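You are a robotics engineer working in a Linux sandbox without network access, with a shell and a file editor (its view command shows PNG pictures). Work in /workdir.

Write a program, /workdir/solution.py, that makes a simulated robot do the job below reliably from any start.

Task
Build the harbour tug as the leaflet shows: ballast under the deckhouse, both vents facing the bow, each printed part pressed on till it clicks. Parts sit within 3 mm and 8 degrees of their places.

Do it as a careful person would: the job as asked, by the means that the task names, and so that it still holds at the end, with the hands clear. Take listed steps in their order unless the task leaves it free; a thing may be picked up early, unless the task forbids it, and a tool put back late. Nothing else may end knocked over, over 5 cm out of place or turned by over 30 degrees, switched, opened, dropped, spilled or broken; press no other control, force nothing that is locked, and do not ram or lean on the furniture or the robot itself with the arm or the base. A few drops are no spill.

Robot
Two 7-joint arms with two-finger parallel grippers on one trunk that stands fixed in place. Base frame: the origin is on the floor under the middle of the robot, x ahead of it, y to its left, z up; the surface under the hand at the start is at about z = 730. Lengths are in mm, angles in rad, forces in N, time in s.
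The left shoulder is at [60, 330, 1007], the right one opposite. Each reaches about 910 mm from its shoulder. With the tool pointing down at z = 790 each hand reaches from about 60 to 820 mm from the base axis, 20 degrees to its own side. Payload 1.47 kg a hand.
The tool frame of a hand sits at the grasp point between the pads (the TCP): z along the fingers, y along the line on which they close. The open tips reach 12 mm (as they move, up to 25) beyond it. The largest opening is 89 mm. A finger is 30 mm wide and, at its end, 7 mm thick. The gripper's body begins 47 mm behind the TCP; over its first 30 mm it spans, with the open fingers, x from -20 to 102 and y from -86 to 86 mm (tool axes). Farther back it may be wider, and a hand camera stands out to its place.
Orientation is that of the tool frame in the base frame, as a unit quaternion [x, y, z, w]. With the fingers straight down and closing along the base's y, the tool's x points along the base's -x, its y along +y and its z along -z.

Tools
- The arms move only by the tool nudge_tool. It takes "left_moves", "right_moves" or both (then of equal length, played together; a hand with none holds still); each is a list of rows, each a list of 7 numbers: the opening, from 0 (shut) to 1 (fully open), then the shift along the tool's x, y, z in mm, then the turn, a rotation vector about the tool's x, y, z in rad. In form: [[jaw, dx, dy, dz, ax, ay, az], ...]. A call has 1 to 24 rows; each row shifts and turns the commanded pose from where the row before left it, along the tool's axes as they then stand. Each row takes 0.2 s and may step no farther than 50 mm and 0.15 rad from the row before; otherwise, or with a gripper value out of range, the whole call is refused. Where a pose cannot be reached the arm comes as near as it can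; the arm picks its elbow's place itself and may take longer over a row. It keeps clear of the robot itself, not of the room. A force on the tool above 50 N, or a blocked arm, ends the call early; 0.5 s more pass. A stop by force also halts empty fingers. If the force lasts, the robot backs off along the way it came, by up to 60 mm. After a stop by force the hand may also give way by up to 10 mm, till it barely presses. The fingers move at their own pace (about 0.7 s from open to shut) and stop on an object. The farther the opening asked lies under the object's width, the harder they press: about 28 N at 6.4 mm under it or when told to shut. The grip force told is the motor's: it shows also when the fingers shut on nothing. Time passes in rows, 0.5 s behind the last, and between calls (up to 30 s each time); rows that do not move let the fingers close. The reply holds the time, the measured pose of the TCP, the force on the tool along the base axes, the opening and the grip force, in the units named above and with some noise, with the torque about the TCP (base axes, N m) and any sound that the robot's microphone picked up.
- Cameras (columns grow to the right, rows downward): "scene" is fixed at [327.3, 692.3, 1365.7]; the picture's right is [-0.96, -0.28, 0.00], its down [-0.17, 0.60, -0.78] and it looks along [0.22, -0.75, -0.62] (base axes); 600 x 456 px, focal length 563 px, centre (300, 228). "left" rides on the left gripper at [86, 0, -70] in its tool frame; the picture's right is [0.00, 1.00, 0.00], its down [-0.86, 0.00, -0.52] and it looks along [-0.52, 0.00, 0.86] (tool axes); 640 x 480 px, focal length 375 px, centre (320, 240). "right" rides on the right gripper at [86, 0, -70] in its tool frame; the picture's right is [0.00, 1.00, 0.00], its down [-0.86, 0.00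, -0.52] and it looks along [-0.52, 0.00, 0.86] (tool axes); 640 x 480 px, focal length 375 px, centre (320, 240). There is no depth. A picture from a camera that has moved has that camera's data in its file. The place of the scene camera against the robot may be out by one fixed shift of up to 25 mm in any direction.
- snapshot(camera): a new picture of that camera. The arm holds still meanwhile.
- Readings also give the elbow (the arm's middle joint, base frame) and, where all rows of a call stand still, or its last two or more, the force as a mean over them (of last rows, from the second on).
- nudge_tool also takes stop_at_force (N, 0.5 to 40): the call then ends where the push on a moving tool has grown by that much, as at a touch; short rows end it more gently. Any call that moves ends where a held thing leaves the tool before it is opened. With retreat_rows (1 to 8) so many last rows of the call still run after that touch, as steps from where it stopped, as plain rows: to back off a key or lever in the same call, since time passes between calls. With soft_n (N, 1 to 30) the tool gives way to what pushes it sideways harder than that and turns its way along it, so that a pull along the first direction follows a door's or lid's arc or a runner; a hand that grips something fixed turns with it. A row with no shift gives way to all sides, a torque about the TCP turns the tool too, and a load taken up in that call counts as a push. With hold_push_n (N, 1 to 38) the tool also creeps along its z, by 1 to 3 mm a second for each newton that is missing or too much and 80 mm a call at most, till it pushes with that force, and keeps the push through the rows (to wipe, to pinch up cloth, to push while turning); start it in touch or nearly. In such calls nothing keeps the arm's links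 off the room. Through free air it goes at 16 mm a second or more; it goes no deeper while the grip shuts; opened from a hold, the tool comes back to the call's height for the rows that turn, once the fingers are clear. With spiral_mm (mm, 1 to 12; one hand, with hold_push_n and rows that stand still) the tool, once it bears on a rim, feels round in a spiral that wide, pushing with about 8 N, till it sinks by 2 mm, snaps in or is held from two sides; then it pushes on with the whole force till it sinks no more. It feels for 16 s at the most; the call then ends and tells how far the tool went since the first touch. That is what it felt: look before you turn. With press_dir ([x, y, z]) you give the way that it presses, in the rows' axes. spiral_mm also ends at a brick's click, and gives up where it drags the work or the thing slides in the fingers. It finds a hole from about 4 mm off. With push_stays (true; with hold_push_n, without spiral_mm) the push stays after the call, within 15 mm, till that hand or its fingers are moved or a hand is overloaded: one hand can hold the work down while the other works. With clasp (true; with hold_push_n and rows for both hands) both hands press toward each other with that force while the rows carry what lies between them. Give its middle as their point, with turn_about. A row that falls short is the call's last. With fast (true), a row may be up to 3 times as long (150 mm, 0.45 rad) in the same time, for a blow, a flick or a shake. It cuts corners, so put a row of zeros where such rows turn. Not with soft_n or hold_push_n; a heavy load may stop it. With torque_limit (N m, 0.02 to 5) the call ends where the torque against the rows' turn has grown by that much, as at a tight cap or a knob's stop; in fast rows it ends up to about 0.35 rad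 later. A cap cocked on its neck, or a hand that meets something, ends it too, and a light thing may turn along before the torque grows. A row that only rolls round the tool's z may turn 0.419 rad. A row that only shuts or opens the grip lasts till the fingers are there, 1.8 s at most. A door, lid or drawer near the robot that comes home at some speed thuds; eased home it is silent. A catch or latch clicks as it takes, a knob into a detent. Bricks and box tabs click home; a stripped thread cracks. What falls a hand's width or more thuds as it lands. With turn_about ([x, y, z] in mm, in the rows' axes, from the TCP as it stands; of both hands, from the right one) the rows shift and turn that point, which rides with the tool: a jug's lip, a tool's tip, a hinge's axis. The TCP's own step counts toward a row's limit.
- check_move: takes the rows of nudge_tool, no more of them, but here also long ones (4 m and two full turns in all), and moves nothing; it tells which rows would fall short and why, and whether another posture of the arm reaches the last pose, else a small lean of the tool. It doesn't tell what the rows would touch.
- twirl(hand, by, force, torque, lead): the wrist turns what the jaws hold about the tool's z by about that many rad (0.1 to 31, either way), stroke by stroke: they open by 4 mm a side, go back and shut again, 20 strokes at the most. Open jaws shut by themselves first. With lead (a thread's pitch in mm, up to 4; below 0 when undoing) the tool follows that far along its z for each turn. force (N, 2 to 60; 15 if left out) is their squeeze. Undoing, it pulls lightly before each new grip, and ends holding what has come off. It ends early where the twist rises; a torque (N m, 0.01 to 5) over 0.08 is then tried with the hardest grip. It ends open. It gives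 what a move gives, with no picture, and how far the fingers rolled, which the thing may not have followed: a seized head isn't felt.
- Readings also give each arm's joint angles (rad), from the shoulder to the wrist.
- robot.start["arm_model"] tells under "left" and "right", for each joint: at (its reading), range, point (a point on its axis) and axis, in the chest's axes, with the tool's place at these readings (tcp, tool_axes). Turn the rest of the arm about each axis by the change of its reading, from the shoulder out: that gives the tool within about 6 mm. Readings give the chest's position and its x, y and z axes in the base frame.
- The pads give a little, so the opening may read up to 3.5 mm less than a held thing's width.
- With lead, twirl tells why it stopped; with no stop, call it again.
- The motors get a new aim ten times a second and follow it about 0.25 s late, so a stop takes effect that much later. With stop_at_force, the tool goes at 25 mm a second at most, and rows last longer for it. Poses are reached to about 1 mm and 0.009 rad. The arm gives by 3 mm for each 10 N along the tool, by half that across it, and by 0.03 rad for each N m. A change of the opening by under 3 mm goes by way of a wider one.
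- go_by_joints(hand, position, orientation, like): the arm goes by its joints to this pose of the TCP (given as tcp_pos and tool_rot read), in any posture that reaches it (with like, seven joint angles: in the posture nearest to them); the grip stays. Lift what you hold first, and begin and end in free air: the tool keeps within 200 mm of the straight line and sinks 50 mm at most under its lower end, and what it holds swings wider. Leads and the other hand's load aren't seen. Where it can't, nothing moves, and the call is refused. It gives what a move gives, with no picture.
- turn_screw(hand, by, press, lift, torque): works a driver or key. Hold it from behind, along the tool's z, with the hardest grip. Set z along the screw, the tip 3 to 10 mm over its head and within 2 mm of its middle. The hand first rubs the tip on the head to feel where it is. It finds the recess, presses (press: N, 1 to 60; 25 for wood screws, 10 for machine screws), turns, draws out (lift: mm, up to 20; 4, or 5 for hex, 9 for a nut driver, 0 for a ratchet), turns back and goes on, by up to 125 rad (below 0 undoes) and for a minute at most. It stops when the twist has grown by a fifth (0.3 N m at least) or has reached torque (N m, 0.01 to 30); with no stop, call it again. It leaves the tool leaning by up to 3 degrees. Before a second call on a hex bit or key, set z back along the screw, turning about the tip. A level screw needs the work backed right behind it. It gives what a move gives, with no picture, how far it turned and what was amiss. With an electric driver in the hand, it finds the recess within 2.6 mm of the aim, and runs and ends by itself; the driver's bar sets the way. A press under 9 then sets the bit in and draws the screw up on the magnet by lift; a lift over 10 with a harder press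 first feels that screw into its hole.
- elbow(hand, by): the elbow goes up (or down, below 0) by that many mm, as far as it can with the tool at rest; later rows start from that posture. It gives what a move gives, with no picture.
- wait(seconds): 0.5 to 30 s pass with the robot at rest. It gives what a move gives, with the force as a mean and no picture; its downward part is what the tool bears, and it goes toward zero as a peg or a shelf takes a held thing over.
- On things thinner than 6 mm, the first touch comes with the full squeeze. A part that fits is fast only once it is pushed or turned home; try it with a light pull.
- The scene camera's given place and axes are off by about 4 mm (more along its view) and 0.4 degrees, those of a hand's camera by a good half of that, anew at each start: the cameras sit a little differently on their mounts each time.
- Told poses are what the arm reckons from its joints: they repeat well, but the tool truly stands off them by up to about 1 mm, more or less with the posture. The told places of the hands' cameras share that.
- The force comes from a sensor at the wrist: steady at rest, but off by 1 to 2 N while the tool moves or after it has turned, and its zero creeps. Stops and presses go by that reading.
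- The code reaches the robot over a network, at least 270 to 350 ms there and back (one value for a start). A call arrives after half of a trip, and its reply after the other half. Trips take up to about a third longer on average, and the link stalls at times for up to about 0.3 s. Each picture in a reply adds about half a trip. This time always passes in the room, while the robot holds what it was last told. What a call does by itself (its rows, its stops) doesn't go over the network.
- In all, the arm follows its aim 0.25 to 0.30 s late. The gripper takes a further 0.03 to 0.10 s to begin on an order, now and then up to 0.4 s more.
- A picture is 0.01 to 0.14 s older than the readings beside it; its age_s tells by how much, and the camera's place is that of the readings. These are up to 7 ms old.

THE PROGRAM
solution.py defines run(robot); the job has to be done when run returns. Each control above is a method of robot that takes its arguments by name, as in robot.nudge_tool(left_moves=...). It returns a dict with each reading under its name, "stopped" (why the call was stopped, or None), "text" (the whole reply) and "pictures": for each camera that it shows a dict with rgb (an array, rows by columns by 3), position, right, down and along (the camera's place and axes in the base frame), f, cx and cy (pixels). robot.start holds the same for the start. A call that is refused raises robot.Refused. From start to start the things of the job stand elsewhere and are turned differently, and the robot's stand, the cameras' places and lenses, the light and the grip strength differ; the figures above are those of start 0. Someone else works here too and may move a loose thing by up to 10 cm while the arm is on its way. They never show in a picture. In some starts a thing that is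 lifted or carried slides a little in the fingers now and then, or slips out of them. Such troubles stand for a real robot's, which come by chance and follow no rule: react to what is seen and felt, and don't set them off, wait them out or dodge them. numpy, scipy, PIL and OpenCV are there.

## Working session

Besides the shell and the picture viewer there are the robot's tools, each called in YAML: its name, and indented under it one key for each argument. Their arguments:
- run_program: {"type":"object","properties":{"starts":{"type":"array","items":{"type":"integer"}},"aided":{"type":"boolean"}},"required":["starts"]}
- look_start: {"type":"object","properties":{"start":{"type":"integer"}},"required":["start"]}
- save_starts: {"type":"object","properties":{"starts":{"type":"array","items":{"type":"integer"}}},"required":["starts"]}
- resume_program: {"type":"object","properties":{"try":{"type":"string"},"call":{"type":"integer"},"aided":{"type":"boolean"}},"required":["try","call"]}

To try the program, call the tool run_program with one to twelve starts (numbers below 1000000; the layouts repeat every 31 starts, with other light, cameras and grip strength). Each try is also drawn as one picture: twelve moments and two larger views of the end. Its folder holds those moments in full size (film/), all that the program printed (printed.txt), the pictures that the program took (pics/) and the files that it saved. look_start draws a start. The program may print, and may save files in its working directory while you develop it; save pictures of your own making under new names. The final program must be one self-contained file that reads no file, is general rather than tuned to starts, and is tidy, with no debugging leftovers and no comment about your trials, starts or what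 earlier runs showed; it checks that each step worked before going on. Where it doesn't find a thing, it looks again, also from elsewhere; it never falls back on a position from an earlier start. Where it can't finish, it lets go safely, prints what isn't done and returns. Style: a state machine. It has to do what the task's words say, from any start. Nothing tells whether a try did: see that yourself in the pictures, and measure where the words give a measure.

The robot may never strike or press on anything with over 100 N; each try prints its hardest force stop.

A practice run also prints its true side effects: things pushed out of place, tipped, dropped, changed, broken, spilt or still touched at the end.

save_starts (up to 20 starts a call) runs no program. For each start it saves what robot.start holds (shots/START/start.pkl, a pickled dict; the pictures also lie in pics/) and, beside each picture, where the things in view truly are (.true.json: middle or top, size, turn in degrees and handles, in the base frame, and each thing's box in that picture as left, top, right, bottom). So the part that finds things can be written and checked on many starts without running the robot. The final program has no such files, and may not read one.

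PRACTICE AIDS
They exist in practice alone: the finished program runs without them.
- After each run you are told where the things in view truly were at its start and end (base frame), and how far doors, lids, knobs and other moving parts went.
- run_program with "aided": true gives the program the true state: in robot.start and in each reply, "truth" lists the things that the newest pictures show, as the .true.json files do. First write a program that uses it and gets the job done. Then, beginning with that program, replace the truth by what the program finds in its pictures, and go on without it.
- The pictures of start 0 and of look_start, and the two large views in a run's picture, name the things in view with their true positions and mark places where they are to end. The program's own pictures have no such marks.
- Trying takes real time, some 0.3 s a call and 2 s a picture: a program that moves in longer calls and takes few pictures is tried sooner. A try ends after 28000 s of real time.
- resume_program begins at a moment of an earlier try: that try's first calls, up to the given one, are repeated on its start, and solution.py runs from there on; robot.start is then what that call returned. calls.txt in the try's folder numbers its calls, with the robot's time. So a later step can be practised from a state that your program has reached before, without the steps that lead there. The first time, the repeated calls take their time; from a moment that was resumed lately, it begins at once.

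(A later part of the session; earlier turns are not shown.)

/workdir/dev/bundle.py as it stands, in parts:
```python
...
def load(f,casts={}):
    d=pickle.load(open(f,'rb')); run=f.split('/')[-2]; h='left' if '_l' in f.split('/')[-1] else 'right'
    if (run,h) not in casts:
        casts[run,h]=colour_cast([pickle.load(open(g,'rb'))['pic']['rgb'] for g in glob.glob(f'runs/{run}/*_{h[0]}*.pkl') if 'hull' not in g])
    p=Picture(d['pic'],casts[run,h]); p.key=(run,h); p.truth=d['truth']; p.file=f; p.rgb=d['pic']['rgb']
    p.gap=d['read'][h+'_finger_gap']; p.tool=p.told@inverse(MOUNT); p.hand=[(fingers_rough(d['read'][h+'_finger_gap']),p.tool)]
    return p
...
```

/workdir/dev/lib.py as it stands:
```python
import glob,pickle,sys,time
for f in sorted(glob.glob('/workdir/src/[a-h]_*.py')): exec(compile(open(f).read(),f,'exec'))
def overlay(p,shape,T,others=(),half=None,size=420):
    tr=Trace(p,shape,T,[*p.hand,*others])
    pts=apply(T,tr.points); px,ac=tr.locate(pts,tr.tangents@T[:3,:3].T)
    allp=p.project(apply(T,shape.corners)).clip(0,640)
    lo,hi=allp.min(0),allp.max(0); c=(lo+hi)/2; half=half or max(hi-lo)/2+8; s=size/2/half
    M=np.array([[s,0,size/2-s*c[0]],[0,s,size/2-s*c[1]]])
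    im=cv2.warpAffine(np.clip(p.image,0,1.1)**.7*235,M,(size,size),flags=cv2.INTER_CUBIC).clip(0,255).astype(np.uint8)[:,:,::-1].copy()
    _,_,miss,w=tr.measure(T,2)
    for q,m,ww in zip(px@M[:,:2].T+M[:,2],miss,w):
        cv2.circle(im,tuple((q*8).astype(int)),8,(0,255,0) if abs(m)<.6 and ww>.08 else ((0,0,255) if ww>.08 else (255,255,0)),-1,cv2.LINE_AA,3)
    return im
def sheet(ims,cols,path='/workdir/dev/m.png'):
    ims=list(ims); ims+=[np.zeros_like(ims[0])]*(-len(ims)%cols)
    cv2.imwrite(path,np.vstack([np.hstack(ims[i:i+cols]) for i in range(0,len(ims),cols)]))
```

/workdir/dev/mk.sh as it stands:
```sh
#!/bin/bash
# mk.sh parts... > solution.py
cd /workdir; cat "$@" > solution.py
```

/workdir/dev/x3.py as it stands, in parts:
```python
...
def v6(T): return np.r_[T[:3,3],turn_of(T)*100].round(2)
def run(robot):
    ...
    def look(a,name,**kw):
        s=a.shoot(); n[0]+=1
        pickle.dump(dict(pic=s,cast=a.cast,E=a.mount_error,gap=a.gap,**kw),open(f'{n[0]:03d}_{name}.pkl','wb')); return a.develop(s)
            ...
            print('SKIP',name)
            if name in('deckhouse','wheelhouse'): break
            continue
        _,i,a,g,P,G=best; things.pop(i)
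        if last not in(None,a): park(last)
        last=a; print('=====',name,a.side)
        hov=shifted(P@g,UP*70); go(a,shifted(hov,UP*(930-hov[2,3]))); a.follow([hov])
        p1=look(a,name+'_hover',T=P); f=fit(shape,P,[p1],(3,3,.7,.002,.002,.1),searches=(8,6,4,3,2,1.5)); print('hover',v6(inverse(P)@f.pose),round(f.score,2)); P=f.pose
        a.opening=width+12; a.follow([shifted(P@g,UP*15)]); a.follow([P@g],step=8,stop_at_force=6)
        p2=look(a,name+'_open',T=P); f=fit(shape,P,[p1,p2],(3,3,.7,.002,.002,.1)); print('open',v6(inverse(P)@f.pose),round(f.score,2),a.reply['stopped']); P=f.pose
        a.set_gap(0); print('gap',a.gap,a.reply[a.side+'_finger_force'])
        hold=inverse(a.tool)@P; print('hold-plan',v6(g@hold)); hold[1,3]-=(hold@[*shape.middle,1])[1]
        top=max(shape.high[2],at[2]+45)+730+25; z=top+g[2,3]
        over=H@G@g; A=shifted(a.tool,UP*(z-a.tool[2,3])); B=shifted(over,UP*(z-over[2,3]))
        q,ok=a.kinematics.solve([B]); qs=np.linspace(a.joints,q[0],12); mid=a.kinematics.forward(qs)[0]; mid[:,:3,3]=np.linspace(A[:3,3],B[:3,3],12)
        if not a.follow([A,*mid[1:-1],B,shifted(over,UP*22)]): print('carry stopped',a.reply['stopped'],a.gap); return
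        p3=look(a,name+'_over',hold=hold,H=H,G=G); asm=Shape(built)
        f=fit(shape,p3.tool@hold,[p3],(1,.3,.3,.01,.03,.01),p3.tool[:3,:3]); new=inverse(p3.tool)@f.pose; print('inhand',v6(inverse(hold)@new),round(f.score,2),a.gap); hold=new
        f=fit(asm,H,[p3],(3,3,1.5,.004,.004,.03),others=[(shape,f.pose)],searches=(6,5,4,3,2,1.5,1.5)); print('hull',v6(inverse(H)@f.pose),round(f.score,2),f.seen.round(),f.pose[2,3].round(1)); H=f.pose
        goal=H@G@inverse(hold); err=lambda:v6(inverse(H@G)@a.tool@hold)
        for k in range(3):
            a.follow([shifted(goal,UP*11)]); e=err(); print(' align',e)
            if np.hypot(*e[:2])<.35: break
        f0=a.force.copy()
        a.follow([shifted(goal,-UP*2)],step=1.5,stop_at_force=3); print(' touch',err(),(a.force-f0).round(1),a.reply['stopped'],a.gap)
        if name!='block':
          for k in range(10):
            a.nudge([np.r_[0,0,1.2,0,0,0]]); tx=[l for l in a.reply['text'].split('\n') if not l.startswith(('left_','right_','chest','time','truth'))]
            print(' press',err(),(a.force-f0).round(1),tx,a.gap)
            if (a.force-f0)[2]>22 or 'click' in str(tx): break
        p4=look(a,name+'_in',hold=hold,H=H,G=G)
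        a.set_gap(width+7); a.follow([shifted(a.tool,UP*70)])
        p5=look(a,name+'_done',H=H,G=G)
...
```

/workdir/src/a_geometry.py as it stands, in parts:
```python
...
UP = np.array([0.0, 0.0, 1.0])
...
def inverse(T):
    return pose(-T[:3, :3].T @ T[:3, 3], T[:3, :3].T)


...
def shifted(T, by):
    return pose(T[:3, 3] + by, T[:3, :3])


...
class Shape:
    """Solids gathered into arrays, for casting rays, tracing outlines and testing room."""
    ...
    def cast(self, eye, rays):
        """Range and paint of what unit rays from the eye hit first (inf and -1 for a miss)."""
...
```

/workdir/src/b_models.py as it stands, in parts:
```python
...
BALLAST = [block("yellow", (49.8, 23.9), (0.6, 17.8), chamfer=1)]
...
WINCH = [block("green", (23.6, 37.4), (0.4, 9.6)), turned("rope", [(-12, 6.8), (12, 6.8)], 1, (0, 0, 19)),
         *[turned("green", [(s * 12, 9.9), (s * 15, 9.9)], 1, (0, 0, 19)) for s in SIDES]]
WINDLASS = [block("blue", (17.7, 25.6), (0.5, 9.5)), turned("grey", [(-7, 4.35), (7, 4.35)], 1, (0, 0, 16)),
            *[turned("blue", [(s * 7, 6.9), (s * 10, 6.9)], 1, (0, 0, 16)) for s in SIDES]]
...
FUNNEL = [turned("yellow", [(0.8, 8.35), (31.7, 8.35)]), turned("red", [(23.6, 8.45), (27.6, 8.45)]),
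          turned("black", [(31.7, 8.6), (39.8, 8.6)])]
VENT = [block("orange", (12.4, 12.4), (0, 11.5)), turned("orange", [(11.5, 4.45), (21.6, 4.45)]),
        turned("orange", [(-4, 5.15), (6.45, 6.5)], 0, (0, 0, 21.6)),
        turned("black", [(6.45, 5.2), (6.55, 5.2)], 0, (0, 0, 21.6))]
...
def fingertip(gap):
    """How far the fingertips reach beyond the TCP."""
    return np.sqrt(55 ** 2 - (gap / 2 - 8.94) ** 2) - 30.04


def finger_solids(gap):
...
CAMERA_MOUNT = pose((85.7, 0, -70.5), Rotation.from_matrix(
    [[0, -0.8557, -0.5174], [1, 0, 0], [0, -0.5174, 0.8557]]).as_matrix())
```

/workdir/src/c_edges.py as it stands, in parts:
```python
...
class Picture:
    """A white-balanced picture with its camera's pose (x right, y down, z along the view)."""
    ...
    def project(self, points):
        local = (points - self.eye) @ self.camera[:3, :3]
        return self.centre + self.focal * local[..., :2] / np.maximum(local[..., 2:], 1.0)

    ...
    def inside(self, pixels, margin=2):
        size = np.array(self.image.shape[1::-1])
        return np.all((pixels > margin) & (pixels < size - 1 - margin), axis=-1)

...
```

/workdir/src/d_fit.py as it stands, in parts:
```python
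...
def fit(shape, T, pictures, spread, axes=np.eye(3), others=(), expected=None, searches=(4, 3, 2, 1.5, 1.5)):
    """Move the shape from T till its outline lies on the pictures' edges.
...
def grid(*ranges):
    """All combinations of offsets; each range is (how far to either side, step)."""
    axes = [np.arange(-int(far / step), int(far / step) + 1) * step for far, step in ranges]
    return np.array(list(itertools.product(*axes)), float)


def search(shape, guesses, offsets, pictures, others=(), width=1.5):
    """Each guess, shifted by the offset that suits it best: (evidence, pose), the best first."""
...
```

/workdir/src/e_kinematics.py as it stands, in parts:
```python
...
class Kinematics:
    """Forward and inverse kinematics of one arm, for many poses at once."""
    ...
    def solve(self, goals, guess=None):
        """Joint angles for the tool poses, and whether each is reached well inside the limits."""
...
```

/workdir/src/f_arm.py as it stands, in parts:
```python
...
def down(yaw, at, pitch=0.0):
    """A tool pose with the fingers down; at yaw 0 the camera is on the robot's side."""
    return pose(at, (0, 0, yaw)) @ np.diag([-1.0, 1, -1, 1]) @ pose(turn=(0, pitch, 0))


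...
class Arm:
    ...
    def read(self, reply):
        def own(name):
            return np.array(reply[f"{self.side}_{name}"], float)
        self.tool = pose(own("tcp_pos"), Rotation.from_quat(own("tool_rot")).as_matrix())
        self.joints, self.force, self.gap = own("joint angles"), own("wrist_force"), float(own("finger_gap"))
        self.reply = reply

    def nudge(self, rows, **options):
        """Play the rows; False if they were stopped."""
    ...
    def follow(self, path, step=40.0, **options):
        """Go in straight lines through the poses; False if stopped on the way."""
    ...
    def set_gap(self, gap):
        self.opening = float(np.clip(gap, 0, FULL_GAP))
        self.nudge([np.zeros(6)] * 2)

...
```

resume_program:
  try: "009_start8"
  call: 162

```text
start 8: the program ran to its end; ended at 260 s after 20 calls; force stops 0; side effects: tug windlass is still touched; picture: runs/013_start8/film.png
truly, at the start (base frame, mm): tug hull middle [451.0, 145.0, 757.0], turned -4.0 degrees; ballast block middle [648.0, 414.0, 739.0], turned 4.0 degrees; deckhouse middle [357.0, 292.0, 747.0], turned -34.0 degrees; towing winch middle [631.0, 267.0, 744.0], turned -114.0 degrees; towing bollard middle [732.0, 333.0, 743.0], turned 178.0 degrees; life raft middle [706.0, 50.0, 742.0], turned 41.0 degrees; anchor windlass middle [674.0, 164.0, 741.0], turned 55.0 degrees; tug funnel middle [499.0, 13.0, 750.0], turned 171.0 degrees; tug funnel middle [637.0, -62.0, 750.0], turned 102.0 degrees; cowl vent middle [660.0, 84.0, 744.0], turned 105.0 degrees; cowl vent middle [725.0, -184.0, 744.0], turned -7.0 degrees; wheelhouse middle [574.0, -96.0, 744.0], turned 43.0 degrees; wheelhouse roof middle [439.0, -316.0, 739.0],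 turned -161.0 degrees; lamp mast middle [544.0, 39.0, 757.0], turned -25.0 degrees
truly, at the end (base frame, mm): tug hull middle [451.0, 144.0, 757.0], turned -4.0 degrees; deckhouse middle [470.0, 143.0, 789.0], turned -4.0 degrees; towing winch middle [404.0, 162.0, 789.0], turned 179.0 degrees; towing bollard middle [355.0, 152.0, 785.0], turned 176.0 degrees; life raft middle [324.0, 154.0, 784.0], turned -5.0 degrees; anchor windlass middle [552.0, 136.0, 798.0], turned -4.0 degrees; tug funnel middle [499.0, 13.0, 750.0], turned 171.0 degrees; cowl vent middle [660.0, 84.0, 744.0], turned 105.0 degrees; cowl vent middle [725.0, -184.0, 744.0], turned -7.0 degrees; wheelhouse middle [574.0, -96.0, 744.0], turned 43.0 degrees; wheelhouse roof middle [439.0, -316.0, 739.0], turned -161.0 degrees; lamp mast middle [544.0, 39.0, 757.0], turned -25.0 degrees; harbour tug leaflet middle [906.0, 48.0, 863.0], turned -89.0 degrees
start [547.9 136.5 808.1] [-2.7  3.  11.4] 19.9 [] None
pull [547.9 136.4 808.1] [-1.9  2.8  9.7] 19.9 [] None
pull [547.9 136.4 808.1] [-1.   2.4  7.8] 19.9 [] None
pull [547.9 136.4 808.1] [0.1 2.1 5.8] 19.9 [] None
pull [547.9 136.4 808.1] [1.1 1.8 4. ] 19.9 [] None
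pull [547.9 136.4 808.1] [2.1 1.4 2.1] 19.9 [] None
pull [547.9 136.4 808.1] [3.1 1.  0.2] 19.9 [] None
pull [547.9 136.4 808.1] [ 4.1  0.6 -1.7] 19.9 [] None
pull [547.9 136.5 808.1] [ 4.8  0.2 -3.6] 19.9 [] None
pull [547.3 136.2 810.5] [ 2.4  0.5 -0.8] 19.9 ['heard: pop'] None
pull [547.6 136.  812.1] [-0.2  0.3  0.1] 19.9 [] None
pull [547.3 135.8 813.6] [-0.2  0.1 -0.1] 19.9 [] None
pull [547.4 136.1 814.5] [-0.2  0.1 -0.1] 19.9 [] None
pull [547.6 136.1 815.3] [ 0.   0.2 -0.2] 19.9 [] None
pull [547.5 135.9 816.8] [ 0.   0.3 -0.1] 19.9 [] None
pull [547.7 135.9 817.8] [-0.2  0.2 -0.1] 19.9 [] None
pull [547.8 135.8 818.5] [-0.3  0.1  0.1] 19.9 [] None
pull [547.8 135.6 819.6] [-0.3  0.2  0.1] 19.9 [] None
pull [547.7 135.8 820.5] [-0.1  0.1  0.1] 19.9 [] None
pull [547.7 135.9 821.7] [0.1 0.1 0. ] 19.9 [] None
pull [547.8 135.7 822.6] [-0.1  0.2  0.3] 19.9 [] None
['stopped', 'text', 'time', 'left_tcp_pos', 'left_tool_rot', 'left_wrist_force', 'left_wrist_torque', 'left_finger_gap', 'left_finger_force', 'left_joint angles', 'left_elbow', 'right_tcp_pos', 'right_tool_rot', 'right_wrist_force', 'right_wrist_torque', 'right_finger_gap', 'right_finger_force', 'right_joint angles', 'right_elbow', "left joints allow a turn about the tool's z of", 'chest position', 'chest axes', 'pictures']
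```

```bash
cd /workdir && cat > dev/x4.py <<'E'
def run(robot):
    arms=[Arm(robot,h) for h in('left','right')]
    a=min(arms,key=lambda a:a.tool[2,3]); a.opening=0
    def st(tag):
        print(tag,a.tool[:3,3].round(1),a.force,[l for l in a.reply['text'].split('\n') if l.startswith('heard')],a.reply['stopped'] or '')
    def step(d,n):
        for k in range(n): a.nudge([np.r_[0,0,d,0,0,0]]); st(f'{d}')
    st('start')
    step(2.5,4); step(-5,2); step(-1,9); step(1,14); step(-1,14)
E
dev/mk.sh src/[a-f]_*.py dev/x4.py
```

```text
(no output)
```

resume_program:
  try: "009_start8"
  call: 190

```text
start 8: the program ran to its end; ended at 325 s after 43 calls; force stops 0; side effects: tug funnel is still touched; picture: runs/014_start8/film.png
truly, at the start (base frame, mm): tug hull middle [451.0, 145.0, 757.0], turned -4.0 degrees; ballast block middle [648.0, 414.0, 739.0], turned 4.0 degrees; deckhouse middle [357.0, 292.0, 747.0], turned -34.0 degrees; towing winch middle [631.0, 267.0, 744.0], turned -114.0 degrees; towing bollard middle [732.0, 333.0, 743.0], turned 178.0 degrees; life raft middle [706.0, 50.0, 742.0], turned 41.0 degrees; anchor windlass middle [674.0, 164.0, 741.0], turned 55.0 degrees; tug funnel middle [499.0, 13.0, 750.0], turned 171.0 degrees; tug funnel middle [637.0, -62.0, 750.0], turned 102.0 degrees; cowl vent middle [660.0, 84.0, 744.0], turned 105.0 degrees; cowl vent middle [725.0, -184.0, 744.0], turned -7.0 degrees; wheelhouse middle [574.0, -96.0, 744.0], turned 43.0 degrees; wheelhouse roof middle [439.0, -316.0, 739.0], turned -161.0 degrees; lamp mast middle [544.0, 39.0, 757.0], turned -25.0 degrees
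truly, at the end (base frame, mm): tug hull middle [451.0, 144.0, 757.0], turned -4.0 degrees; deckhouse middle [470.0, 143.0, 795.0], turned -4.0 degrees; towing winch middle [404.0, 162.0, 789.0], turned 179.0 degrees; towing bollard middle [355.0, 152.0, 785.0], turned 176.0 degrees; life raft middle [324.0, 154.0, 784.0], turned -5.0 degrees; anchor windlass middle [552.0, 136.0, 784.0], turned -4.0 degrees; tug funnel middle [431.0, 161.0, 824.0], turned -139.0 degrees; tug funnel middle [637.0, -62.0, 750.0], turned 102.0 degrees; cowl vent middle [660.0, 84.0, 744.0], turned 105.0 degrees; cowl vent middle [725.0, -184.0, 744.0], turned -7.0 degrees; wheelhouse middle [574.0, -96.0, 744.0], turned 43.0 degrees; wheelhouse roof middle [439.0, -316.0, 739.0], turned -161.0 degrees; lamp mast middle [544.0, 39.0, 757.0], turned -25.0 degrees; clouded film middle [575.0, 630.0, 740.0], turned 0.0 degrees
start [430.8 160.4 836.4] [-1.2 -1.8  5.4] [] 
2.5 [430.9 160.5 836.4] [-2.3 -3.6  8.7] [] 
2.5 [430.9 160.5 836.3] [-3.9 -5.7 13.4] [] 
2.5 [431.  160.7 836.3] [-5.3 -7.6 16.6] [] 
2.5 [431.2 161.  836.4] [-6.4 -9.3 20.8] [] 
-5 [431.2 161.  836.4] [-2.2 -3.5 12.1] [] 
-5 [431.2 161.  836.4] [ 0.5 -0.7  4.6] [] 
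-1 [431.2 161.1 836.4] [ 0.9 -0.1  3.1] [] 
-1 [430.7 161.  836.4] [1.  0.4 2.2] [] 
-1 [430.6 161.1 836.5] [0.5 0.  1.4] [] 
-1 [430.9 160.7 837.5] [ 0.8  0.3 -0.4] [] 
-1 [430.8 161.  838.3] [ 0.3  0.2 -1. ] [] 
-1 [430.8 161.  838.8] [ 0.5  0.4 -1.6] [] 
-1 [431.  160.9 840. ] [ 0.1  0.4 -1.5] [] 
-1 [431.  161.1 840.7] [ 0.   0.3 -1.4] [] 
-1 [431.1 161.1 841.9] [ 0.1  0.1 -1.5] [] 
1 [431.1 161.1 841.6] [ 0.   0.1 -1.3] [] 
1 [431.2 161.  840.9] [ 0.   0.3 -1.3] [] 
1 [431.1 161.  838.9] [-0.1  0.1 -1.1] [] 
1 [431.1 161.  838.7] [ 0.  -0.1 -1.2] [] 
1 [431.1 161.1 837.5] [ 0.   0.2 -0.3] [] 
1 [431.1 161.2 837.1] [-0.1 -0.1  0.7] [] 
1 [431.2 161.2 836.9] [-0.4  0.   1.6] [] 
1 [431.4 161.1 836.6] [-0.7  0.5  3.2] [] 
1 [431.5 161.2 836.6] [-1.  -1.3  5.4] [] 
1 [431.4 161.2 836.6] [-0.6 -1.3  6.3] [] 
1 [431.4 161.  836.3] [-0.8 -0.6  7.1] [] 
1 [431.5 161.2 836.3] [-1.3 -2.4  9.5] [] 
1 [431.5 161.1 836.3] [-1.8 -1.8 10.4] [] 
1 [431.5 161.1 836.3] [-2.4 -2.7 12. ] [] 
-1 [431.5 161.2 836.3] [-1.7 -3.2 10.9] [] 
-1 [431.5 161.1 836.3] [-1.3 -1.2  8.8] [] 
-1 [431.5 161.2 836.3] [-0.9 -1.8  7.7] [] 
-1 [431.4 161.  836.3] [-0.5  0.2  5.7] [] 
-1 [431.5 161.3 836.4] [-1.3 -1.3  5.4] [] 
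-1 [431.3 160.8 836.4] [0.  0.7 2.9] [] 
-1 [431.4 160.9 836.4] [-0.3  0.   2.4] [] 
-1 [431.4 160.9 836.8] [0. 0. 1.] [] 
-1 [431.2 160.8 837.4] [ 0.1  0.2 -0.4] [] 
-1 [431.2 161.  838.3] [ 0.1  0.3 -1.1] [] 
-1 [431.3 161.1 839. ] [-0.1  0.2 -1.2] [] 
-1 [431.2 160.8 840.1] [ 0.   0.2 -1.3] [] 
-1 [431.2 161.  841.1] [-0.1  0.  -1.2] [] 
-1 [431.1 161.1 842.1] [ 0.   0.3 -1.3] []
```

```bash
cd /workdir && python3 - <<'E'
s=open('dev/x3.py').read()
s=s.replace("def run(robot):\n","""_read=Arm.read
CALL=[0]
def _r(self,reply):
    _read(self,reply); self.heard=[l[7:] for l in reply['text'].split('\\n') if l.startswith('heard')]
    if self.heard: print('    HEARD',self.heard,reply['time'],self.force,reply[self.side+'_wrist_torque'])
Arm.read=_r
def run(robot):
""")
s=s.replace("""a.follow([shifted(P@g,UP*15)]); a.follow([P@g],step=8,stop_at_force=6)
""","""a.follow([shifted(P@g,UP*(shape.high[2]-tipz+6))])
        p1=look(a,name+'_near',T=P); T=search(shape,[P],grid((30,1),(30,1),(0,1)),[p1])[0][1]; f=fit(shape,T,[p1],(3,3,.7,.002,.002,.1),searches=(8,6,4,3,2,1.5)); print('near',v6(inverse(P)@f.pose),round(f.score,2)); P=f.pose
        a.follow([shifted(P@g,UP*(shape.high[2]-tipz+6))]); a.follow([P@g],step=8,stop_at_force=6)
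""")
s=s.replace("for k in range(3):\n            a.follow([shifted(goal,UP*11)])","for k in range(1):\n            a.follow([shifted(goal,UP*11)])")
a=s.index("        a.follow([shifted(goal,-UP*2)]"); b=s.index("        p4=look")
s=s[:a]+"""        a.follow([shifted(goal,UP*3)],step=1.5,stop_at_force=3); print(' touch',err(),(a.force-f0).round(1),a.reply['stopped'] and 'STOP',a.gap)
        for k in range(14):
            a.nudge([np.r_[0,0,0.8,0,0,0]]); print(' press',err()[:3],(a.force-f0).round(1),a.reply[a.side+'_wrist_torque'])
            if (a.force-f0)[2]>(4 if name=='block' else 12) or 'snap' in str(a.heard): break
"""+s[b:]
s=s.replace("def run(robot):\n","def run(robot):\n    np.set_printoptions(suppress=True,linewidth=200)\n")
open('dev/x3.py','w').write(s)
E
dev/mk.sh src/[a-f]_*.py dev/x3.py
```

```text
(no output)
```

run_program:
  starts: [8]
  aided: true

```text
start 8: the program ran to its end; ended at 364 s after 237 calls; force stops 0; side effects: none; picture: runs/015_start8/film.png
truly, at the start (base frame, mm): tug hull middle [451.0, 145.0, 757.0], turned -4.0 degrees; ballast block middle [648.0, 414.0, 739.0], turned 4.0 degrees; deckhouse middle [357.0, 292.0, 747.0], turned -34.0 degrees; towing winch middle [631.0, 267.0, 744.0], turned -114.0 degrees; towing bollard middle [732.0, 333.0, 743.0], turned 178.0 degrees; life raft middle [706.0, 50.0, 742.0], turned 41.0 degrees; anchor windlass middle [674.0, 164.0, 741.0], turned 55.0 degrees; tug funnel middle [499.0, 13.0, 750.0], turned 171.0 degrees; tug funnel middle [637.0, -62.0, 750.0], turned 102.0 degrees; cowl vent middle [660.0, 84.0, 744.0], turned 105.0 degrees; cowl vent middle [725.0, -184.0, 744.0], turned -7.0 degrees; wheelhouse middle [574.0, -96.0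, 744.0], turned 43.0 degrees; wheelhouse roof middle [439.0, -316.0, 739.0], turned -161.0 degrees; lamp mast middle [544.0, 39.0, 757.0], turned -25.0 degrees
truly, at the end (base frame, mm): tug hull middle [450.0, 145.0, 757.0], turned -4.0 degrees; deckhouse middle [470.0, 143.0, 789.0], turned -5.0 degrees; towing winch middle [389.0, 149.0, 787.0], turned 176.0 degrees; towing bollard middle [355.0, 152.0, 785.0], turned 175.0 degrees; life raft middle [324.0, 155.0, 784.0], turned -5.0 degrees; anchor windlass middle [552.0, 137.0, 784.0], turned -4.0 degrees; tug funnel middle [430.0, 160.0, 818.0], turned -141.0 degrees; tug funnel middle [428.0, 132.0, 818.0], turned 167.0 degrees; cowl vent middle [462.0, 160.0, 812.0], turned -4.0 degrees; cowl vent middle [788.0, -134.0, 736.0], turned -70.0 degrees; wheelhouse middle [574.0, -96.0, 744.0], turned 43.0 degrees; wheelhouse roof middle [439.0, -316.0, 739.0], turned -161.0 degrees; lamp mast middle [544.0, 39.0, 757.0], turned -25.0 degrees; harbour tug leaflet middle [906.0, 48.0, 863.0], turned -89.0 degrees; model paint pot middle [970.0, -270.0, 754.0], turned -105.0 degrees; corner post middle [536.0, -469.0, 766.0], turned 82.0 degrees
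 -0.03  2.38] [-0.3 -0.3  0. ] [0.01, -0.02, 0.0]
 press [0.29 0.26 0.88] [-0.1 -0.2  0. ] [0.0, -0.02, 0.0]
 press [ 0.42 -0.03  0.38] [-0.4 -0.5  1.8] [-0.01, -0.01, 0.0]
    HEARD ['snap, pop'] 266.6 [-0.3  0.1  2.5] [0.08, 0.03, 0.01]
 press [ 0.49  0.26 -0.82] [-0.4 -0.2  2.6] [0.08, 0.03, 0.01]
hull moved [-0.31 -0.22  0.09  0.09  0.03 -0.07] seated [-0.08  0.01 -0.76  0.09  0.2   0.97] 0.85
===== funnel right
hover [ 0.48 -0.05 -0.72 -0.04 -0.01  2.69] 0.91
near [-0.01 -0.37 -0.53 -0.04 -0.01  4.7 ] 0.89
open [ 0.03  0.05  0.28 -0.06  0.01  3.16] 0.85 None
gap 16.8 22.4
hold-plan [ 0.14  0.15  0.79 -0.24 -0.6   3.79]
inhand [-0.09 -0.29 -0.03  0.58  0.48  0.02] 0.8 16.8
hull [ 0.04 -0.06 -0.13 -0.27  0.07 -0.02] 0.72 671.0 729.5
 align [-0.25 -0.81 11.   -0.57  0.12  0.31]
 touch [-0.3   0.15  2.4   0.27  0.42  0.31] [ 0.1 -0.2  0.4] None 16.8
 press [-0.3   0.15  2.6 ] [ 0.2 -0.2  0.4] [0.0, -0.01, 0.0]
 press [-0.21  0.26  1.5 ] [ 0.3 -0.1  0.3] [-0.02, 0.0, 0.01]
 press [-0.01  0.28  0.5 ] [ 0.1 -0.3  0.4] [0.01, -0.02, 0.0]
 press [0.08 0.39 0.1 ] [ 0.2 -0.3  1.4] [-0.01, -0.01, 0.0]
 press [-0.12  0.38  0.1 ] [ 0.1 -0.3  2.8] [-0.03, 0.0, 0.01]
    HEARD ['snap'] 300.9 [-0.4 -0.6  2.8] [0.02, -0.05, -0.01]
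 press [ 0.04 -0.01 -1.2 ] [-0.2 -0.8  3.2] [0.02, -0.05, -0.01]
hull moved [ 0.23 -0.07 -0.02 -0.19  0.04  0.05] seated [-0.04  0.75 -0.97  1.98 -0.17 -0.3 ] 0.82
===== vent left
hover [-1.34  0.56  0.8  -0.01 -0.06 -0.14] 0.85
near [ 0.7   0.02  0.82 -0.   -0.03 -0.57] 0.93
open [ 0.37 -0.04  0.48  0.01  0.02 -0.22] 0.88 None
gap 13.2 21.7
hold-plan [-0.32  0.17  0.01  0.15  0.05 -0.13]
inhand [ 0.51  0.   -0.08 -0.02  0.4  -0.04] 0.67 13.2
hull [-0.45 -0.02 -0.07 -0.03 -0.45 -0.08] 0.73 317.0 729.4
 align [-0.38  0.46 10.07 -0.06  0.28  0.35]
 touch [ 0.91 -0.55  3.16  0.18 -0.51 -0.65] [-1.4 -0.9 -0.4] None 13.2
 press [ 1.01 -0.54  2.86] [-1.2 -0.8  1.2] [-0.01, -0.02, 0.0]
    HEARD ['snap'] 337.5 [ 0.7 -0.1  0.9] [0.06, 0.04, 0.02]
 press [ 0.82 -0.09  2.16] [-0.6 -1.   0.5] [0.06, 0.04, 0.02]
hull moved [ 0.12 -0.11  0.27  0.15  0.13  0.08] seated [ 0.82 -0.09  2.45  0.52 -0.83  0.28] 0.87
===== vent right
hover [ 0.19 -0.03  0.35 -0.01  0.01 -1.03] 0.84
near [-0.25 -0.21  0.03 -0.01 -0.02  0.04] 0.84
open [ 0.17  0.02 -0.31 -0.04 -0.   -0.01] 0.79 None
gap 13.2 21.9
hold-plan [-0.37  0.07 -0.53  0.16 -0.2  -0.02]
carry stopped stopped in row 9 (right hand): the held thing left the tool; the commanded pose is now the measured one 0.0
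```

```bash
cd /workdir && d=$(ls -d runs/* | tail -1); grep -E "=====|HEARD|near|touch|seated" -B1 $d/printed.txt | grep -vE "^--|^hover|align" | sed -E 's/ +/ /g' | cut -c1-120
```

```text
===== block left
near [-0.19 0.07 0.01 -0.01 0.05 -0.21] 0.9
 touch [-0.37 -0.49 2.64 -0.1 0.18 -0.24] [-0.1 -0.1 0.1] None 24.0
 press [-0.13 -0.16 0.14] [0. 0.4 4.6] [0.0, 0.11, -0.01]
hull moved [ 0.24 0.44 0.06 0.01 -0.17 -0.1 ] seated [-0.65 -0.38 0.27 -0.59 0.71 -0.35] 0.9
===== deckhouse right
near [ 0.19 -0.07 0.11 -0. -0.01 0.01] 0.76
 touch [-0.08 0.35 4.7 0.03 0.01 0.07] [ 0. -0.1 0. ] STOP 52.1
 press [-0.21 0.35 0.4 ] [-0.1 -0.3 3.2] [-0.01, 0.06, 0.02]
 HEARD ['snap'] 95.3 [-0.9 -2.3 4.2] [0.1, 0.27, -0.03]
 press [-0.2 0.07 -0.4 ] [-1. -2.3 5.3] [0.1, 0.27, -0.03]
hull moved [ 0.1 0.13 -0.22 -0.01 0. -0.06] seated [-0.13 -0.09 -0.66 -0.18 0.3 -0.01] 0.83
===== winch left
near [-0.11 0.09 0.3 0.03 -0.01 0.25] 0.8
 touch [-0.39 -0.22 4.1 0.15 0.28 0.2 ] [-1.7 -0.6 2.4] None 30.0
 press [ 0.23 -0.44 1. ] [-2.5 -0.4 1.8] [0.0, 0.04, -0.02]
 HEARD ['snap'] 133.6 [-3. -0.7 1.9] [0.01, 0.1, -0.03]
 press [ 0.49 -0.63 -0.2 ] [-4. -1.3 2.2] [0.01, 0.1, -0.03]
hull moved [-0.15 0.08 0.12 0. 0.04 -0.32] seated [ 0.66 0.2 -1.4 1.62 0.65 0.94] 0.59
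===== raft left
near [-0.04 -0.3 0.37 -0.02 -0. 0.07] 0.9
 touch [-0.01 -0.44 2.74 -0.31 -0.06 0.26] [1.3 1.7 0.2] None 16.1
 press [-0.64 -0.39 0.24] [0.5 0.7 0.1] [0.0, -0.05, 0.0]
 HEARD ['snap'] 166.2 [-1.4 1.7 3. ] [-0.24, -0.05, 0.0]
 press [-0.35 -0.26 0.24] [-0.7 2.3 3.2] [-0.24, -0.05, 0.0]
hull moved [ 0.3 -0.52 -0.28 -0.44 -0.15 -0.47] seated [-0.23 0.14 0.06 1.1 -1.28 0.49] 0.84
===== bollard left
near [ 0.06 0.02 0.07 0. -0.05 -0.23] 0.85
 touch [ 0.4 0.1 3.71 0.12 -0.26 -0.17] [-0.3 1.1 0.4] STOP 34.1
 press [ 0.32 -0.12 1.21] [-0.5 0.5 1.7] [-0.01, -0.01, 0.0]
 HEARD ['snap'] 199.9 [0.3 0.6 1.2] [0.03, 0.14, -0.01]
 press [ 0.68 -0.19 0.21] [0.2 0.7 1.5] [0.03, 0.14, -0.01]
hull moved [-0.23 0.07 0.01 0.01 0.24 0.06] seated [ 0.04 0.01 0.31 0.15 -0.67 -0.26] 0.61
===== windlass left
near [ 0.18 -0.03 0.81 -0.05 -0.02 0.29] 0.75
 touch [0.26 0.13 2.64 0.2 0.05 0.26] [-0.3 -0.1 -0.3] None 19.9
 press [0.15 0.13 0.94] [-0.9 0. 2.3] [0.02, -0.01, 0.0]
 HEARD ['snap'] 229.9 [-0.8 0.4 2.6] [0.05, 0.0, 0.0]
 press [-0.08 0.51 -0.26] [-1. 0.2 2.5] [0.05, 0.0, 0.0]
hull moved [-0.24 0.25 -0. 0.16 -0.12 -0.28] seated [-0.31 0.04 -0.88 -2.07 0.53 0.21] 0.6
===== funnel right
near [-0.22 0.29 -0.59 0.03 0.05 1.4 ] 0.88
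 touch [ 0.42 -0.02 3.58 0.51 0. -0.1 ] [ 0. -0.4 0. ] None 16.8
 press [ 0.42 -0.03 0.38] [-0.4 -0.5 1.8] [-0.01, -0.01, 0.0]
 HEARD ['snap, pop'] 266.6 [-0.3 0.1 2.5] [0.08, 0.03, 0.01]
 press [ 0.49 0.26 -0.82] [-0.4 -0.2 2.6] [0.08, 0.03, 0.01]
hull moved [-0.31 -0.22 0.09 0.09 0.03 -0.07] seated [-0.08 0.01 -0.76 0.09 0.2 0.97] 0.85
===== funnel right
near [-0.01 -0.37 -0.53 -0.04 -0.01 4.7 ] 0.89
 touch [-0.3 0.15 2.4 0.27 0.42 0.31] [ 0.1 -0.2 0.4] None 16.8
 press [-0.12 0.38 0.1 ] [ 0.1 -0.3 2.8] [-0.03, 0.0, 0.01]
 HEARD ['snap'] 300.9 [-0.4 -0.6 2.8] [0.02, -0.05, -0.01]
 press [ 0.04 -0.01 -1.2 ] [-0.2 -0.8 3.2] [0.02, -0.05, -0.01]
hull moved [ 0.23 -0.07 -0.02 -0.19 0.04 0.05] seated [-0.04 0.75 -0.97 1.98 -0.17 -0.3 ] 0.82
===== vent left
near [ 0.7 0.02 0.82 -0. -0.03 -0.57] 0.93
 touch [ 0.91 -0.55 3.16 0.18 -0.51 -0.65] [-1.4 -0.9 -0.4] None 13.2
 press [ 1.01 -0.54 2.86] [-1.2 -0.8 1.2] [-0.01, -0.02, 0.0]
 HEARD ['snap'] 337.5 [ 0.7 -0.1 0.9] [0.06, 0.04, 0.02]
 press [ 0.82 -0.09 2.16] [-0.6 -1. 0.5] [0.06, 0.04, 0.02]
hull moved [ 0.12 -0.11 0.27 0.15 0.13 0.08] seated [ 0.82 -0.09 2.45 0.52 -0.83 0.28] 0.87
===== vent right
near [-0.25 -0.21 0.03 -0.01 -0.02 0.04] 0.84
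```

```bash
cd /workdir && awk '$2>255 && $2<272' runs/015_start8/calls.txt; tail -4 runs/015_start8/calls.txt; cat > dev/x4h.py <<'E'
class X:
    def __init__(s,robot):
        np.set_printoptions(suppress=True,linewidth=200)
        s.arms=[Arm(robot,h) for h in('left','right')]
        s.a=min(s.arms,key=lambda a:a.tool[2,3]); s.a.opening=0; s.st('start')
    def st(s,tag):
        a=s.a; s.heard=[l[7:] for l in a.reply['text'].split('\n') if l.startswith('heard')]
        print(tag,a.tool[:3,3].round(1),a.force,a.gap,s.heard or '','STOP' if a.reply['stopped'] else '')
    def step(s,d,n,until=99):
        for k in range(n):
            s.a.nudge([np.r_[0,0,d,0,0,0]]); s.st(f'{d}')
            if abs(s.a.force[2])>until: break
    def gap(s,g): s.a.set_gap(g); s.st('gap')
    def to(s,T,**k): s.a.follow([T],**k); s.st('to')
    def by(s,v,**k): s.to(shifted(s.a.tool,np.array(v,float)),**k)
E
cat > dev/x4.py <<'E'
def run(robot):
    x=X(robot); a=x.a; T0=a.tool.copy()
    x.gap(26); x.by((0,0,35)); x.gap(0); x.to(shifted(T0,UP*20),step=2,stop_at_force=2); x.step(.8,10,10)
    x.by((0,0,20)); x.gap(66)
    D=down(np.radians(-4.5)+(0 if T0[0,0]<0 else np.pi),(476,142.5,772+8+fingertip(52)))
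    x.to(shifted(D,UP*60)); x.to(D,step=5,stop_at_force=6); x.gap(0); x.step(-.7,10,5)
E
dev/mk.sh src/[a-f]_*.py dev/x4h.py dev/x4.py
```

```text
167 256.5 s nudge_tool
168 256.8 s snapshot
169 258.4 s nudge_tool
170 260.5 s nudge_tool
171 261.5 s nudge_tool
172 262.7 s nudge_tool
173 263.7 s nudge_tool
174 265.6 s nudge_tool
175 266.6 s nudge_tool
176 266.9 s snapshot
177 268.6 s nudge_tool
178 270.0 s nudge_tool
179 270.3 s snapshot
234 359.1 s nudge_tool
235 359.4 s snapshot
236 361.1 s nudge_tool
237 363.8 s nudge_tool
```

resume_program:
  try: "015_start8"
  call: 173

```text
start 8: the program ran to its end; ended at 297 s after 23 calls; force stops 0; side effects: tug house is still touched; picture: runs/016_start8/film.png
truly, at the start (base frame, mm): tug hull middle [451.0, 145.0, 757.0], turned -4.0 degrees; ballast block middle [648.0, 414.0, 739.0], turned 4.0 degrees; deckhouse middle [357.0, 292.0, 747.0], turned -34.0 degrees; towing winch middle [631.0, 267.0, 744.0], turned -114.0 degrees; towing bollard middle [732.0, 333.0, 743.0], turned 178.0 degrees; life raft middle [706.0, 50.0, 742.0], turned 41.0 degrees; anchor windlass middle [674.0, 164.0, 741.0], turned 55.0 degrees; tug funnel middle [499.0, 13.0, 750.0], turned 171.0 degrees; tug funnel middle [637.0, -62.0, 750.0], turned 102.0 degrees; cowl vent middle [660.0, 84.0, 744.0], turned 105.0 degrees; cowl vent middle [725.0, -184.0, 744.0], turned -7.0 degrees; wheelhouse middle [574.0, -96.0, 744.0], turned 43.0 degrees; wheelhouse roof middle [439.0, -316.0, 739.0], turned -161.0 degrees; lamp mast middle [544.0, 39.0, 757.0], turned -25.0 degrees
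truly, at the end (base frame, mm): tug hull middle [451.0, 145.0, 757.0], turned -4.0 degrees; ballast block middle [470.0, 143.0, 781.0], turned -5.0 degrees; deckhouse middle [470.0, 143.0, 789.0], turned -5.0 degrees; towing winch middle [389.0, 150.0, 787.0], turned 176.0 degrees; towing bollard middle [355.0, 152.0, 785.0], turned 175.0 degrees; life raft middle [324.0, 155.0, 784.0], turned -5.0 degrees; anchor windlass middle [552.0, 137.0, 784.0], turned -4.0 degrees; tug funnel middle [431.0, 160.0, 818.0], turned -141.0 degrees; tug funnel middle [637.0, -62.0, 750.0], turned 102.0 degrees; cowl vent middle [660.0, 84.0, 744.0], turned 105.0 degrees; cowl vent middle [725.0, -184.0, 744.0], turned -7.0 degrees; wheelhouse middle [574.0, -96.0, 744.0], turned 43.0 degrees; wheelhouse roof middle [439.0, -316.0, 739.0], turned -161.0 degrees; lamp mast middle [544.0, 39.0, 757.0], turned -25.0 degrees; harbour tug leaflet middle [906.0, 48.0, 863.0], turned -89.0 degrees; clouded film middle [575.0, 630.0, 740.0], turned 0.0 degrees
start [430.2 160.3 838.4] [ 0.   0.1 -0.1] 16.8  
gap [430.2 160.3 838.5] [-0.1  0.1  0. ] 25.9  
to [430.6 159.8 872.9] [ 0.   0.  -0.3] 25.9  
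gap [430.7 160.  873.8] [-0.1  0.   0.1] 0.0  
to [430.1 160.3 863.3] [-0.1  0.1  0. ] 0.0 ['snap'] STOP
0.8 [430.3 160.6 862.8] [0.  0.1 0.3] 0.0  
0.8 [430.3 160.6 862.8] [-0.3 -0.1  1.7] 0.0  
0.8 [430.3 160.6 862.8] [0.  0.  2.5] 0.0  
0.8 [430.4 160.6 862.6] [-0.6 -1.   4. ] 0.0  
0.8 [430.4 160.6 862.6] [-1.3 -1.7  5.6] 0.0  
0.8 [430.5 161.1 862.5] [-1.3 -1.4  6.7] 0.0 ['pop'] 
0.8 [430.5 161.1 862.5] [-1.2 -1.3  6.6] 0.0  
0.8 [430.5 160.8 862.5] [-0.7 -1.1  8. ] 0.0  
0.8 [430.7 161.3 862.6] [-1.2 -1.9  9.5] 0.0  
0.8 [430.8 161.1 862.6] [-1.5 -1.8 10.8] 0.0  
to [430.4 159.8 874.6] [ 0.  -0.2 -0.7] 0.0  
gap [430.  160.3 875.6] [ 0.2 -0.1  0. ] 66.0  
to [476.3 142.7 862.7] [ 0.1 -0.1  0.1] 66.0  
to [476.3 142.7 801. ] [-0.1 -0.1  0.1] 65.5  
gap [476.2 142.6 801.5] [-0.1 -0.4  0.3] 52.1 ['snap'] 
-0.7 [476.2 142.6 801.5] [-0.2 -0.4  0.4] 52.1  
-0.7 [476.2 142.6 801.5] [ 0.7  0.9 -2.2] 52.1  
-0.7 [476.2 142.6 801.5] [ 1.2  1.3 -4.8] 52.1  
-0.7 [476.2 142.6 801.5] [ 0.3  0.5 -5.3] 52.1
```

```bash
cd /workdir && cat > dev/x4.py <<'E'
def run(robot):
    x=X(robot); a=x.a; T0=a.tool.copy()
    x.gap(26); x.by((0,0,45)); x.gap(0)
    Z=np.radians(-4.5)+(0 if T0[0,0]<0 else np.pi)
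    D=down(Z,(482,142,772+26+fingertip(0)))
    x.to(shifted(D,UP*60)); x.to(shifted(D,UP*10)); x.to(shifted(D,-UP*3),step=2,stop_at_force=2); x.step(1.2,10,15)
    x.by((0,0,20)); x.gap(66)
    D=down(Z,(476,142.5,772+8+fingertip(52)))
    x.to(shifted(D,UP*40)); x.to(D,step=5,stop_at_force=6); x.gap(0); x.step(-.7,8,5); x.step(1,16,15)
E
dev/mk.sh src/[a-f]_*.py dev/x4h.py dev/x4.py
```

```text
(no output)
```

resume_program:
  try: "015_start8"
  call: 175

```text
start 8: the program ran to its end; ended at 316 s after 37 calls; force stops 0; side effects: tug house is still touched; picture: runs/017_start8/film.png
truly, at the start (base frame, mm): tug hull middle [451.0, 145.0, 757.0], turned -4.0 degrees; ballast block middle [648.0, 414.0, 739.0], turned 4.0 degrees; deckhouse middle [357.0, 292.0, 747.0], turned -34.0 degrees; towing winch middle [631.0, 267.0, 744.0], turned -114.0 degrees; towing bollard middle [732.0, 333.0, 743.0], turned 178.0 degrees; life raft middle [706.0, 50.0, 742.0], turned 41.0 degrees; anchor windlass middle [674.0, 164.0, 741.0], turned 55.0 degrees; tug funnel middle [499.0, 13.0, 750.0], turned 171.0 degrees; tug funnel middle [637.0, -62.0, 750.0], turned 102.0 degrees; cowl vent middle [660.0, 84.0, 744.0], turned 105.0 degrees; cowl vent middle [725.0, -184.0, 744.0], turned -7.0 degrees; wheelhouse middle [574.0, -96.0, 744.0], turned 43.0 degrees; wheelhouse roof middle [439.0, -316.0, 739.0], turned -161.0 degrees; lamp mast middle [544.0, 39.0, 757.0], turned -25.0 degrees
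truly, at the end (base frame, mm): tug hull middle [451.0, 144.0, 757.0], turned -5.0 degrees; deckhouse middle [470.0, 143.0, 789.0], turned -5.0 degrees; towing winch middle [389.0, 149.0, 787.0], turned 176.0 degrees; towing bollard middle [355.0, 152.0, 785.0], turned 175.0 degrees; life raft middle [324.0, 154.0, 784.0], turned -5.0 degrees; anchor windlass middle [552.0, 136.0, 784.0], turned -4.0 degrees; tug funnel middle [431.0, 160.0, 818.0], turned -141.0 degrees; tug funnel middle [637.0, -62.0, 750.0], turned 102.0 degrees; cowl vent middle [660.0, 84.0, 744.0], turned 105.0 degrees; cowl vent middle [725.0, -184.0, 744.0], turned -7.0 degrees; wheelhouse roof middle [439.0, -316.0, 739.0], turned -161.0 degrees; lamp mast middle [544.0, 39.0, 757.0], turned -25.0 degrees; harbour tug leaflet middle [906.0, 48.0, 863.0], turned -89.0 degrees; clouded film middle [575.0, 630.0, 740.0], turned 0.0 degrees
start [430.3 160.  836.7] [-0.3  0.1  2.5] 16.8 ['snap, pop'] 
gap [430.7 159.9 835.8] [-0.1  0.   0. ] 25.9  
to [430.5 159.5 880.7] [-0.3  0.2 -0.3] 25.9  
gap [430.5 159.6 880.7] [ 0.   0.  -0.2] 0.0  
to [481.7 142.7 882.8] [ 0.1 -0.3 -0.2] 0.0  
to [481.9 141.7 831.7] [ 0.1 -0.1  0. ] 0.0  
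to [482.5 142.  828.7] [-0.2 -0.2  0.6] 0.0 ['snap'] STOP
1.2 [482.5 142.  828.7] [-0.4 -0.6  2.3] 0.0  
1.2 [482.5 142.  828.7] [-1.  -1.   4.3] 0.0  
1.2 [482.5 142.  828.7] [-2.4 -2.7  7.2] 0.0  
1.2 [482.5 142.  828.6] [-3.1 -3.4  8.9] 0.0  
1.2 [482.5 142.1 828.6] [-3.8 -4.1 10.3] 0.0  
1.2 [482.5 142.1 828.6] [-4.4 -5.  12. ] 0.0  
1.2 [482.5 142.1 828.6] [-5.1 -5.6 13.5] 0.0  
1.2 [482.5 142.1 828.6] [-5.8 -6.4 15. ] 0.0  
1.2 [482.5 142.1 828.6] [-7.1 -6.5 17.6] 0.0  
to [483.  141.7 838.2] [ 0.1  0.  -0.3] 0.0  
gap [482.3 141.3 838. ] [ 0.  -0.1  0. ] 66.0  
to [475.9 143.5 843. ] [-0.1  0.1  0. ] 66.0  
to [476.7 142.4 801.6] [-0.1  0.1  0. ] 65.5  
gap [476.3 142.5 801.9] [0.1 0.2 0.1] 52.1  
-0.7 [476.3 142.5 801.9] [0.6 0.8 0.1] 52.1  
-0.7 [476.3 142.5 801.9] [ 0.2  0.4 -0.2] 52.1  
-0.7 [476.3 142.5 801.9] [ 0.7  1.  -2.6] 52.1  
-0.7 [476.3 142.5 801.9] [ 0.9  1.1 -5.2] 52.1  
1 [475.9 142.2 803.8] [ 0.   2.2 -1. ] 52.1 ['pop'] 
1 [476.2 142.1 803.3] [-0.5  2.7  0.1] 52.1  
1 [476.7 142.1 803.2] [-1.   2.5  1.4] 52.1  
1 [476.7 142.1 803. ] [0.2 3.1 2.3] 52.1  
1 [476.3 142.3 801.9] [-0.3  3.   2.8] 52.1 ['snap'] 
1 [476.3 142.3 801.9] [-2.3  1.   4.8] 52.1  
1 [476.3 142.3 801.9] [-2.9  0.3  6.4] 52.1  
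1 [476.3 142.3 801.9] [-3.5 -0.6  7.9] 52.1  
1 [476.3 142.3 801.9] [-4.3 -1.4  9.6] 52.1  
1 [476.3 142.3 801.9] [-5.  -2.  11.2] 52.1  
1 [476.4 142.3 801.9] [-5.7 -2.9 12.7] 52.1  
1 [476.4 142.3 801.8] [-6.5 -3.8 14.3] 52.1  
1 [476.4 142.3 801.8] [-7.2 -4.6 15.9] 52.1
```

```bash
cd /workdir && python3 - <<'E'
exec(open('/workdir/dev/lib.py').read())
st=pickle.load(open('shots/0/start.pkl','rb'))
K={h:Kinematics(st,h) for h in('left','right')}
for z in (755,815,850,880,950):
    print(z,[ (p,max(r for r in range(500,950,4) if K['left'].solve([down(np.pi,(60+r,330,z),p)])[1][0])) for p in (0,.26,.52,.78)])
def view(cam,yaw,tilt): G=down(yaw,(0,0,0),tilt); return shifted(G,np.array(cam)-G[:3,:3]@CAMERA_MOUNT[:3,3])
F=Shape(finger_solids(88.8))
xs,ys=np.arange(300,921,30),np.arange(600,-511,-15)
P=np.stack(np.meshgrid(xs,ys,745,indexing='ij'),-1).reshape(-1,3).astype(float)
for cams in ([(x,y,1130) for x in(520,740) for y in(420,140,-100,-340)],[(x,y,1130) for x in(450,720) for y in(420,160,-80,-320)]):
    n=np.zeros(len(P),int)
    for c in cams:
        G=view(c,np.pi,.5); C=G@CAMERA_MOUNT; print(K['left' if c[1]>0 else 'right'].solve([G])[0].round(1),end='')
        p=Picture(dict(right=C[:3,0],down=C[:3,1],along=C[:3,2],position=C[:3,3],f=375,cx=320,cy=240,rgb=np.ones((480,640,3))),np.ones(3))
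        ok=np.ones(len(P),bool)
        for d in((20,0),(-20,0),(0,20),(0,-20)):
            px=p.project(P)+d; ok&=p.inside(px)&(p.cast([(F,G)],px)[1]<0)
        n+=ok
    print('\n'+'\n'.join(''.join(map(str,r)) for r in n.reshape(len(xs),-1)[::-1][::2]))
E
```

```text
755 [(0, 720), (0.26, 780), (0.52, 828), (0.78, 860)]
815 [(0, 716), (0.26, 780), (0.52, 832), (0.78, 868)]
850 [(0, 712), (0.26, 776), (0.52, 832), (0.78, 872)]
880 [(0, 708), (0.26, 776), (0.52, 832), (0.78, 872)]
950 [(0, 692), (0.26, 760), (0.52, 820), (0.78, 868)]
[[-0.2 -0.5 -0.   2.5  0.2  0.6 -0.4]][[ 0.5 -0.4  0.   2.4 -0.4  0.7  0.7]][[ 0.6 -0.3  0.   2.3 -0.4  0.7  0.9]][[-0.  -0.6 -0.   2.6  0.   0.6 -0. ]][[-0.2  0.2  0.   1.8  0.1  0.6 -0.2]][[ 0.3  0.3 -0.   1.6 -0.2  0.7  0.5]][[ 0.4  0.4 -0.   1.6 -0.3  0.8  0.5]][[-0.   0.2  0.   1.8  0.   0.6 -0. ]]
111111111112222222222222222333332222222222233333333222222222222222211111111
111111111112222222222222222333333222222222233333333222222222222222211111111
111111111112222222222222222333333222222222233333333222222222222222211111111
222222222224444444444444444666665444444444466666666544444444444444432222222
112222222224444444333443334666666433344444355666665434444433344444432222221
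111122222234443333333223334556555333333433455544555433343333333344432222111
111222222223333333333333333444444333334433344444444333443333333333322222111
111111111112222222222222222333333222222222233333333322222222222222221111111
000111111112222211111111111333332111112211122233222211221111112222221111000
000011111122221111111001112222222111111111222211122211111111111112221110000
000111111111111111111211111111111111122221111111111112222111111111111111100
[[-0.3 -0.8 -0.   2.7  0.2  0.8 -0.4]][[ 0.6 -0.6  0.   2.6 -0.4  0.8  0.8]][[ 0.7 -0.4  0.   2.4 -0.5  0.8  1. ]][[ 0.  -0.9  0.   2.7 -0.   0.8  0. ]][[-0.2  0.2  0.   1.9  0.1  0.6 -0.2]][[ 0.3  0.2 -0.   1.8 -0.2  0.7  0.4]][[ 0.4  0.3 -0.   1.6 -0.3  0.8  0.6]][[ 0.   0.1 -0.   1.9 -0.   0.6  0. ]]
111111111122222222222222223333332222222222333333332222222222222222111111111
111111111122222222222222223333333222222222333333332222222222222222111111111
111111111122222222222222223333333222222222333333332222222222222222111111111
111111111222222222222222233333333222222223333333332222222222222222111111111
111111111222222222222222233333333222222223333333332222222222222222111111111
111122222344443333333333345566554333344334555655553334433333344444222221111
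111122222343333333333333345444455333344334544444554334433333333344322221111
112222222233333333334443334444444333444433444444443344443333333333222222111
111111111222222222222222233333333222222223333333332222222222222222111111111
000111111222222211112211122333332111222112223333221122211111222222111110000
000011111222211111111011122221222111111112222112222111111111111222211100000
```

```bash
cd /workdir && ls runs/015_start8/pics | head -5; cat >> dev/lib.py <<'E'
def loadx(f):
    d=pickle.load(open(f,'rb')); p=Picture(d['pic'],d['cast'],d['E']); p.tool=p.told@inverse(CAMERA_MOUNT); p.hand=[(Shape(finger_solids(d['gap'])),p.tool)]; p.d=d; return p
E
python3 - <<'E'
exec(open('/workdir/dev/lib.py').read())
ims=[]
for nm,S in (('vent',VENT),('block',BALLAST),('winch',WINCH),('windlass',WINDLASS),('funnel',FUNNEL)):
    sh=Shape(S)
    for f in sorted(glob.glob(f'runs/015_start8/*_{nm}_open.pkl'))+sorted(glob.glob(f'runs/015_start8/*_{nm}_over.pkl'))[:1]:
        p=loadx(f); T=p.d['T'] if 'T' in p.d else p.tool@p.d['hold']
        T=fit(sh,T,[p],(2,2,2,.01,.01,.05)).pose; ims.append(overlay(p,sh,T,size=440)[::-1,::-1])
sheet(ims,4)
E
```

```text
000_left.json
000_left.png
000_right.json
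000_right.png
000_scene.json
```

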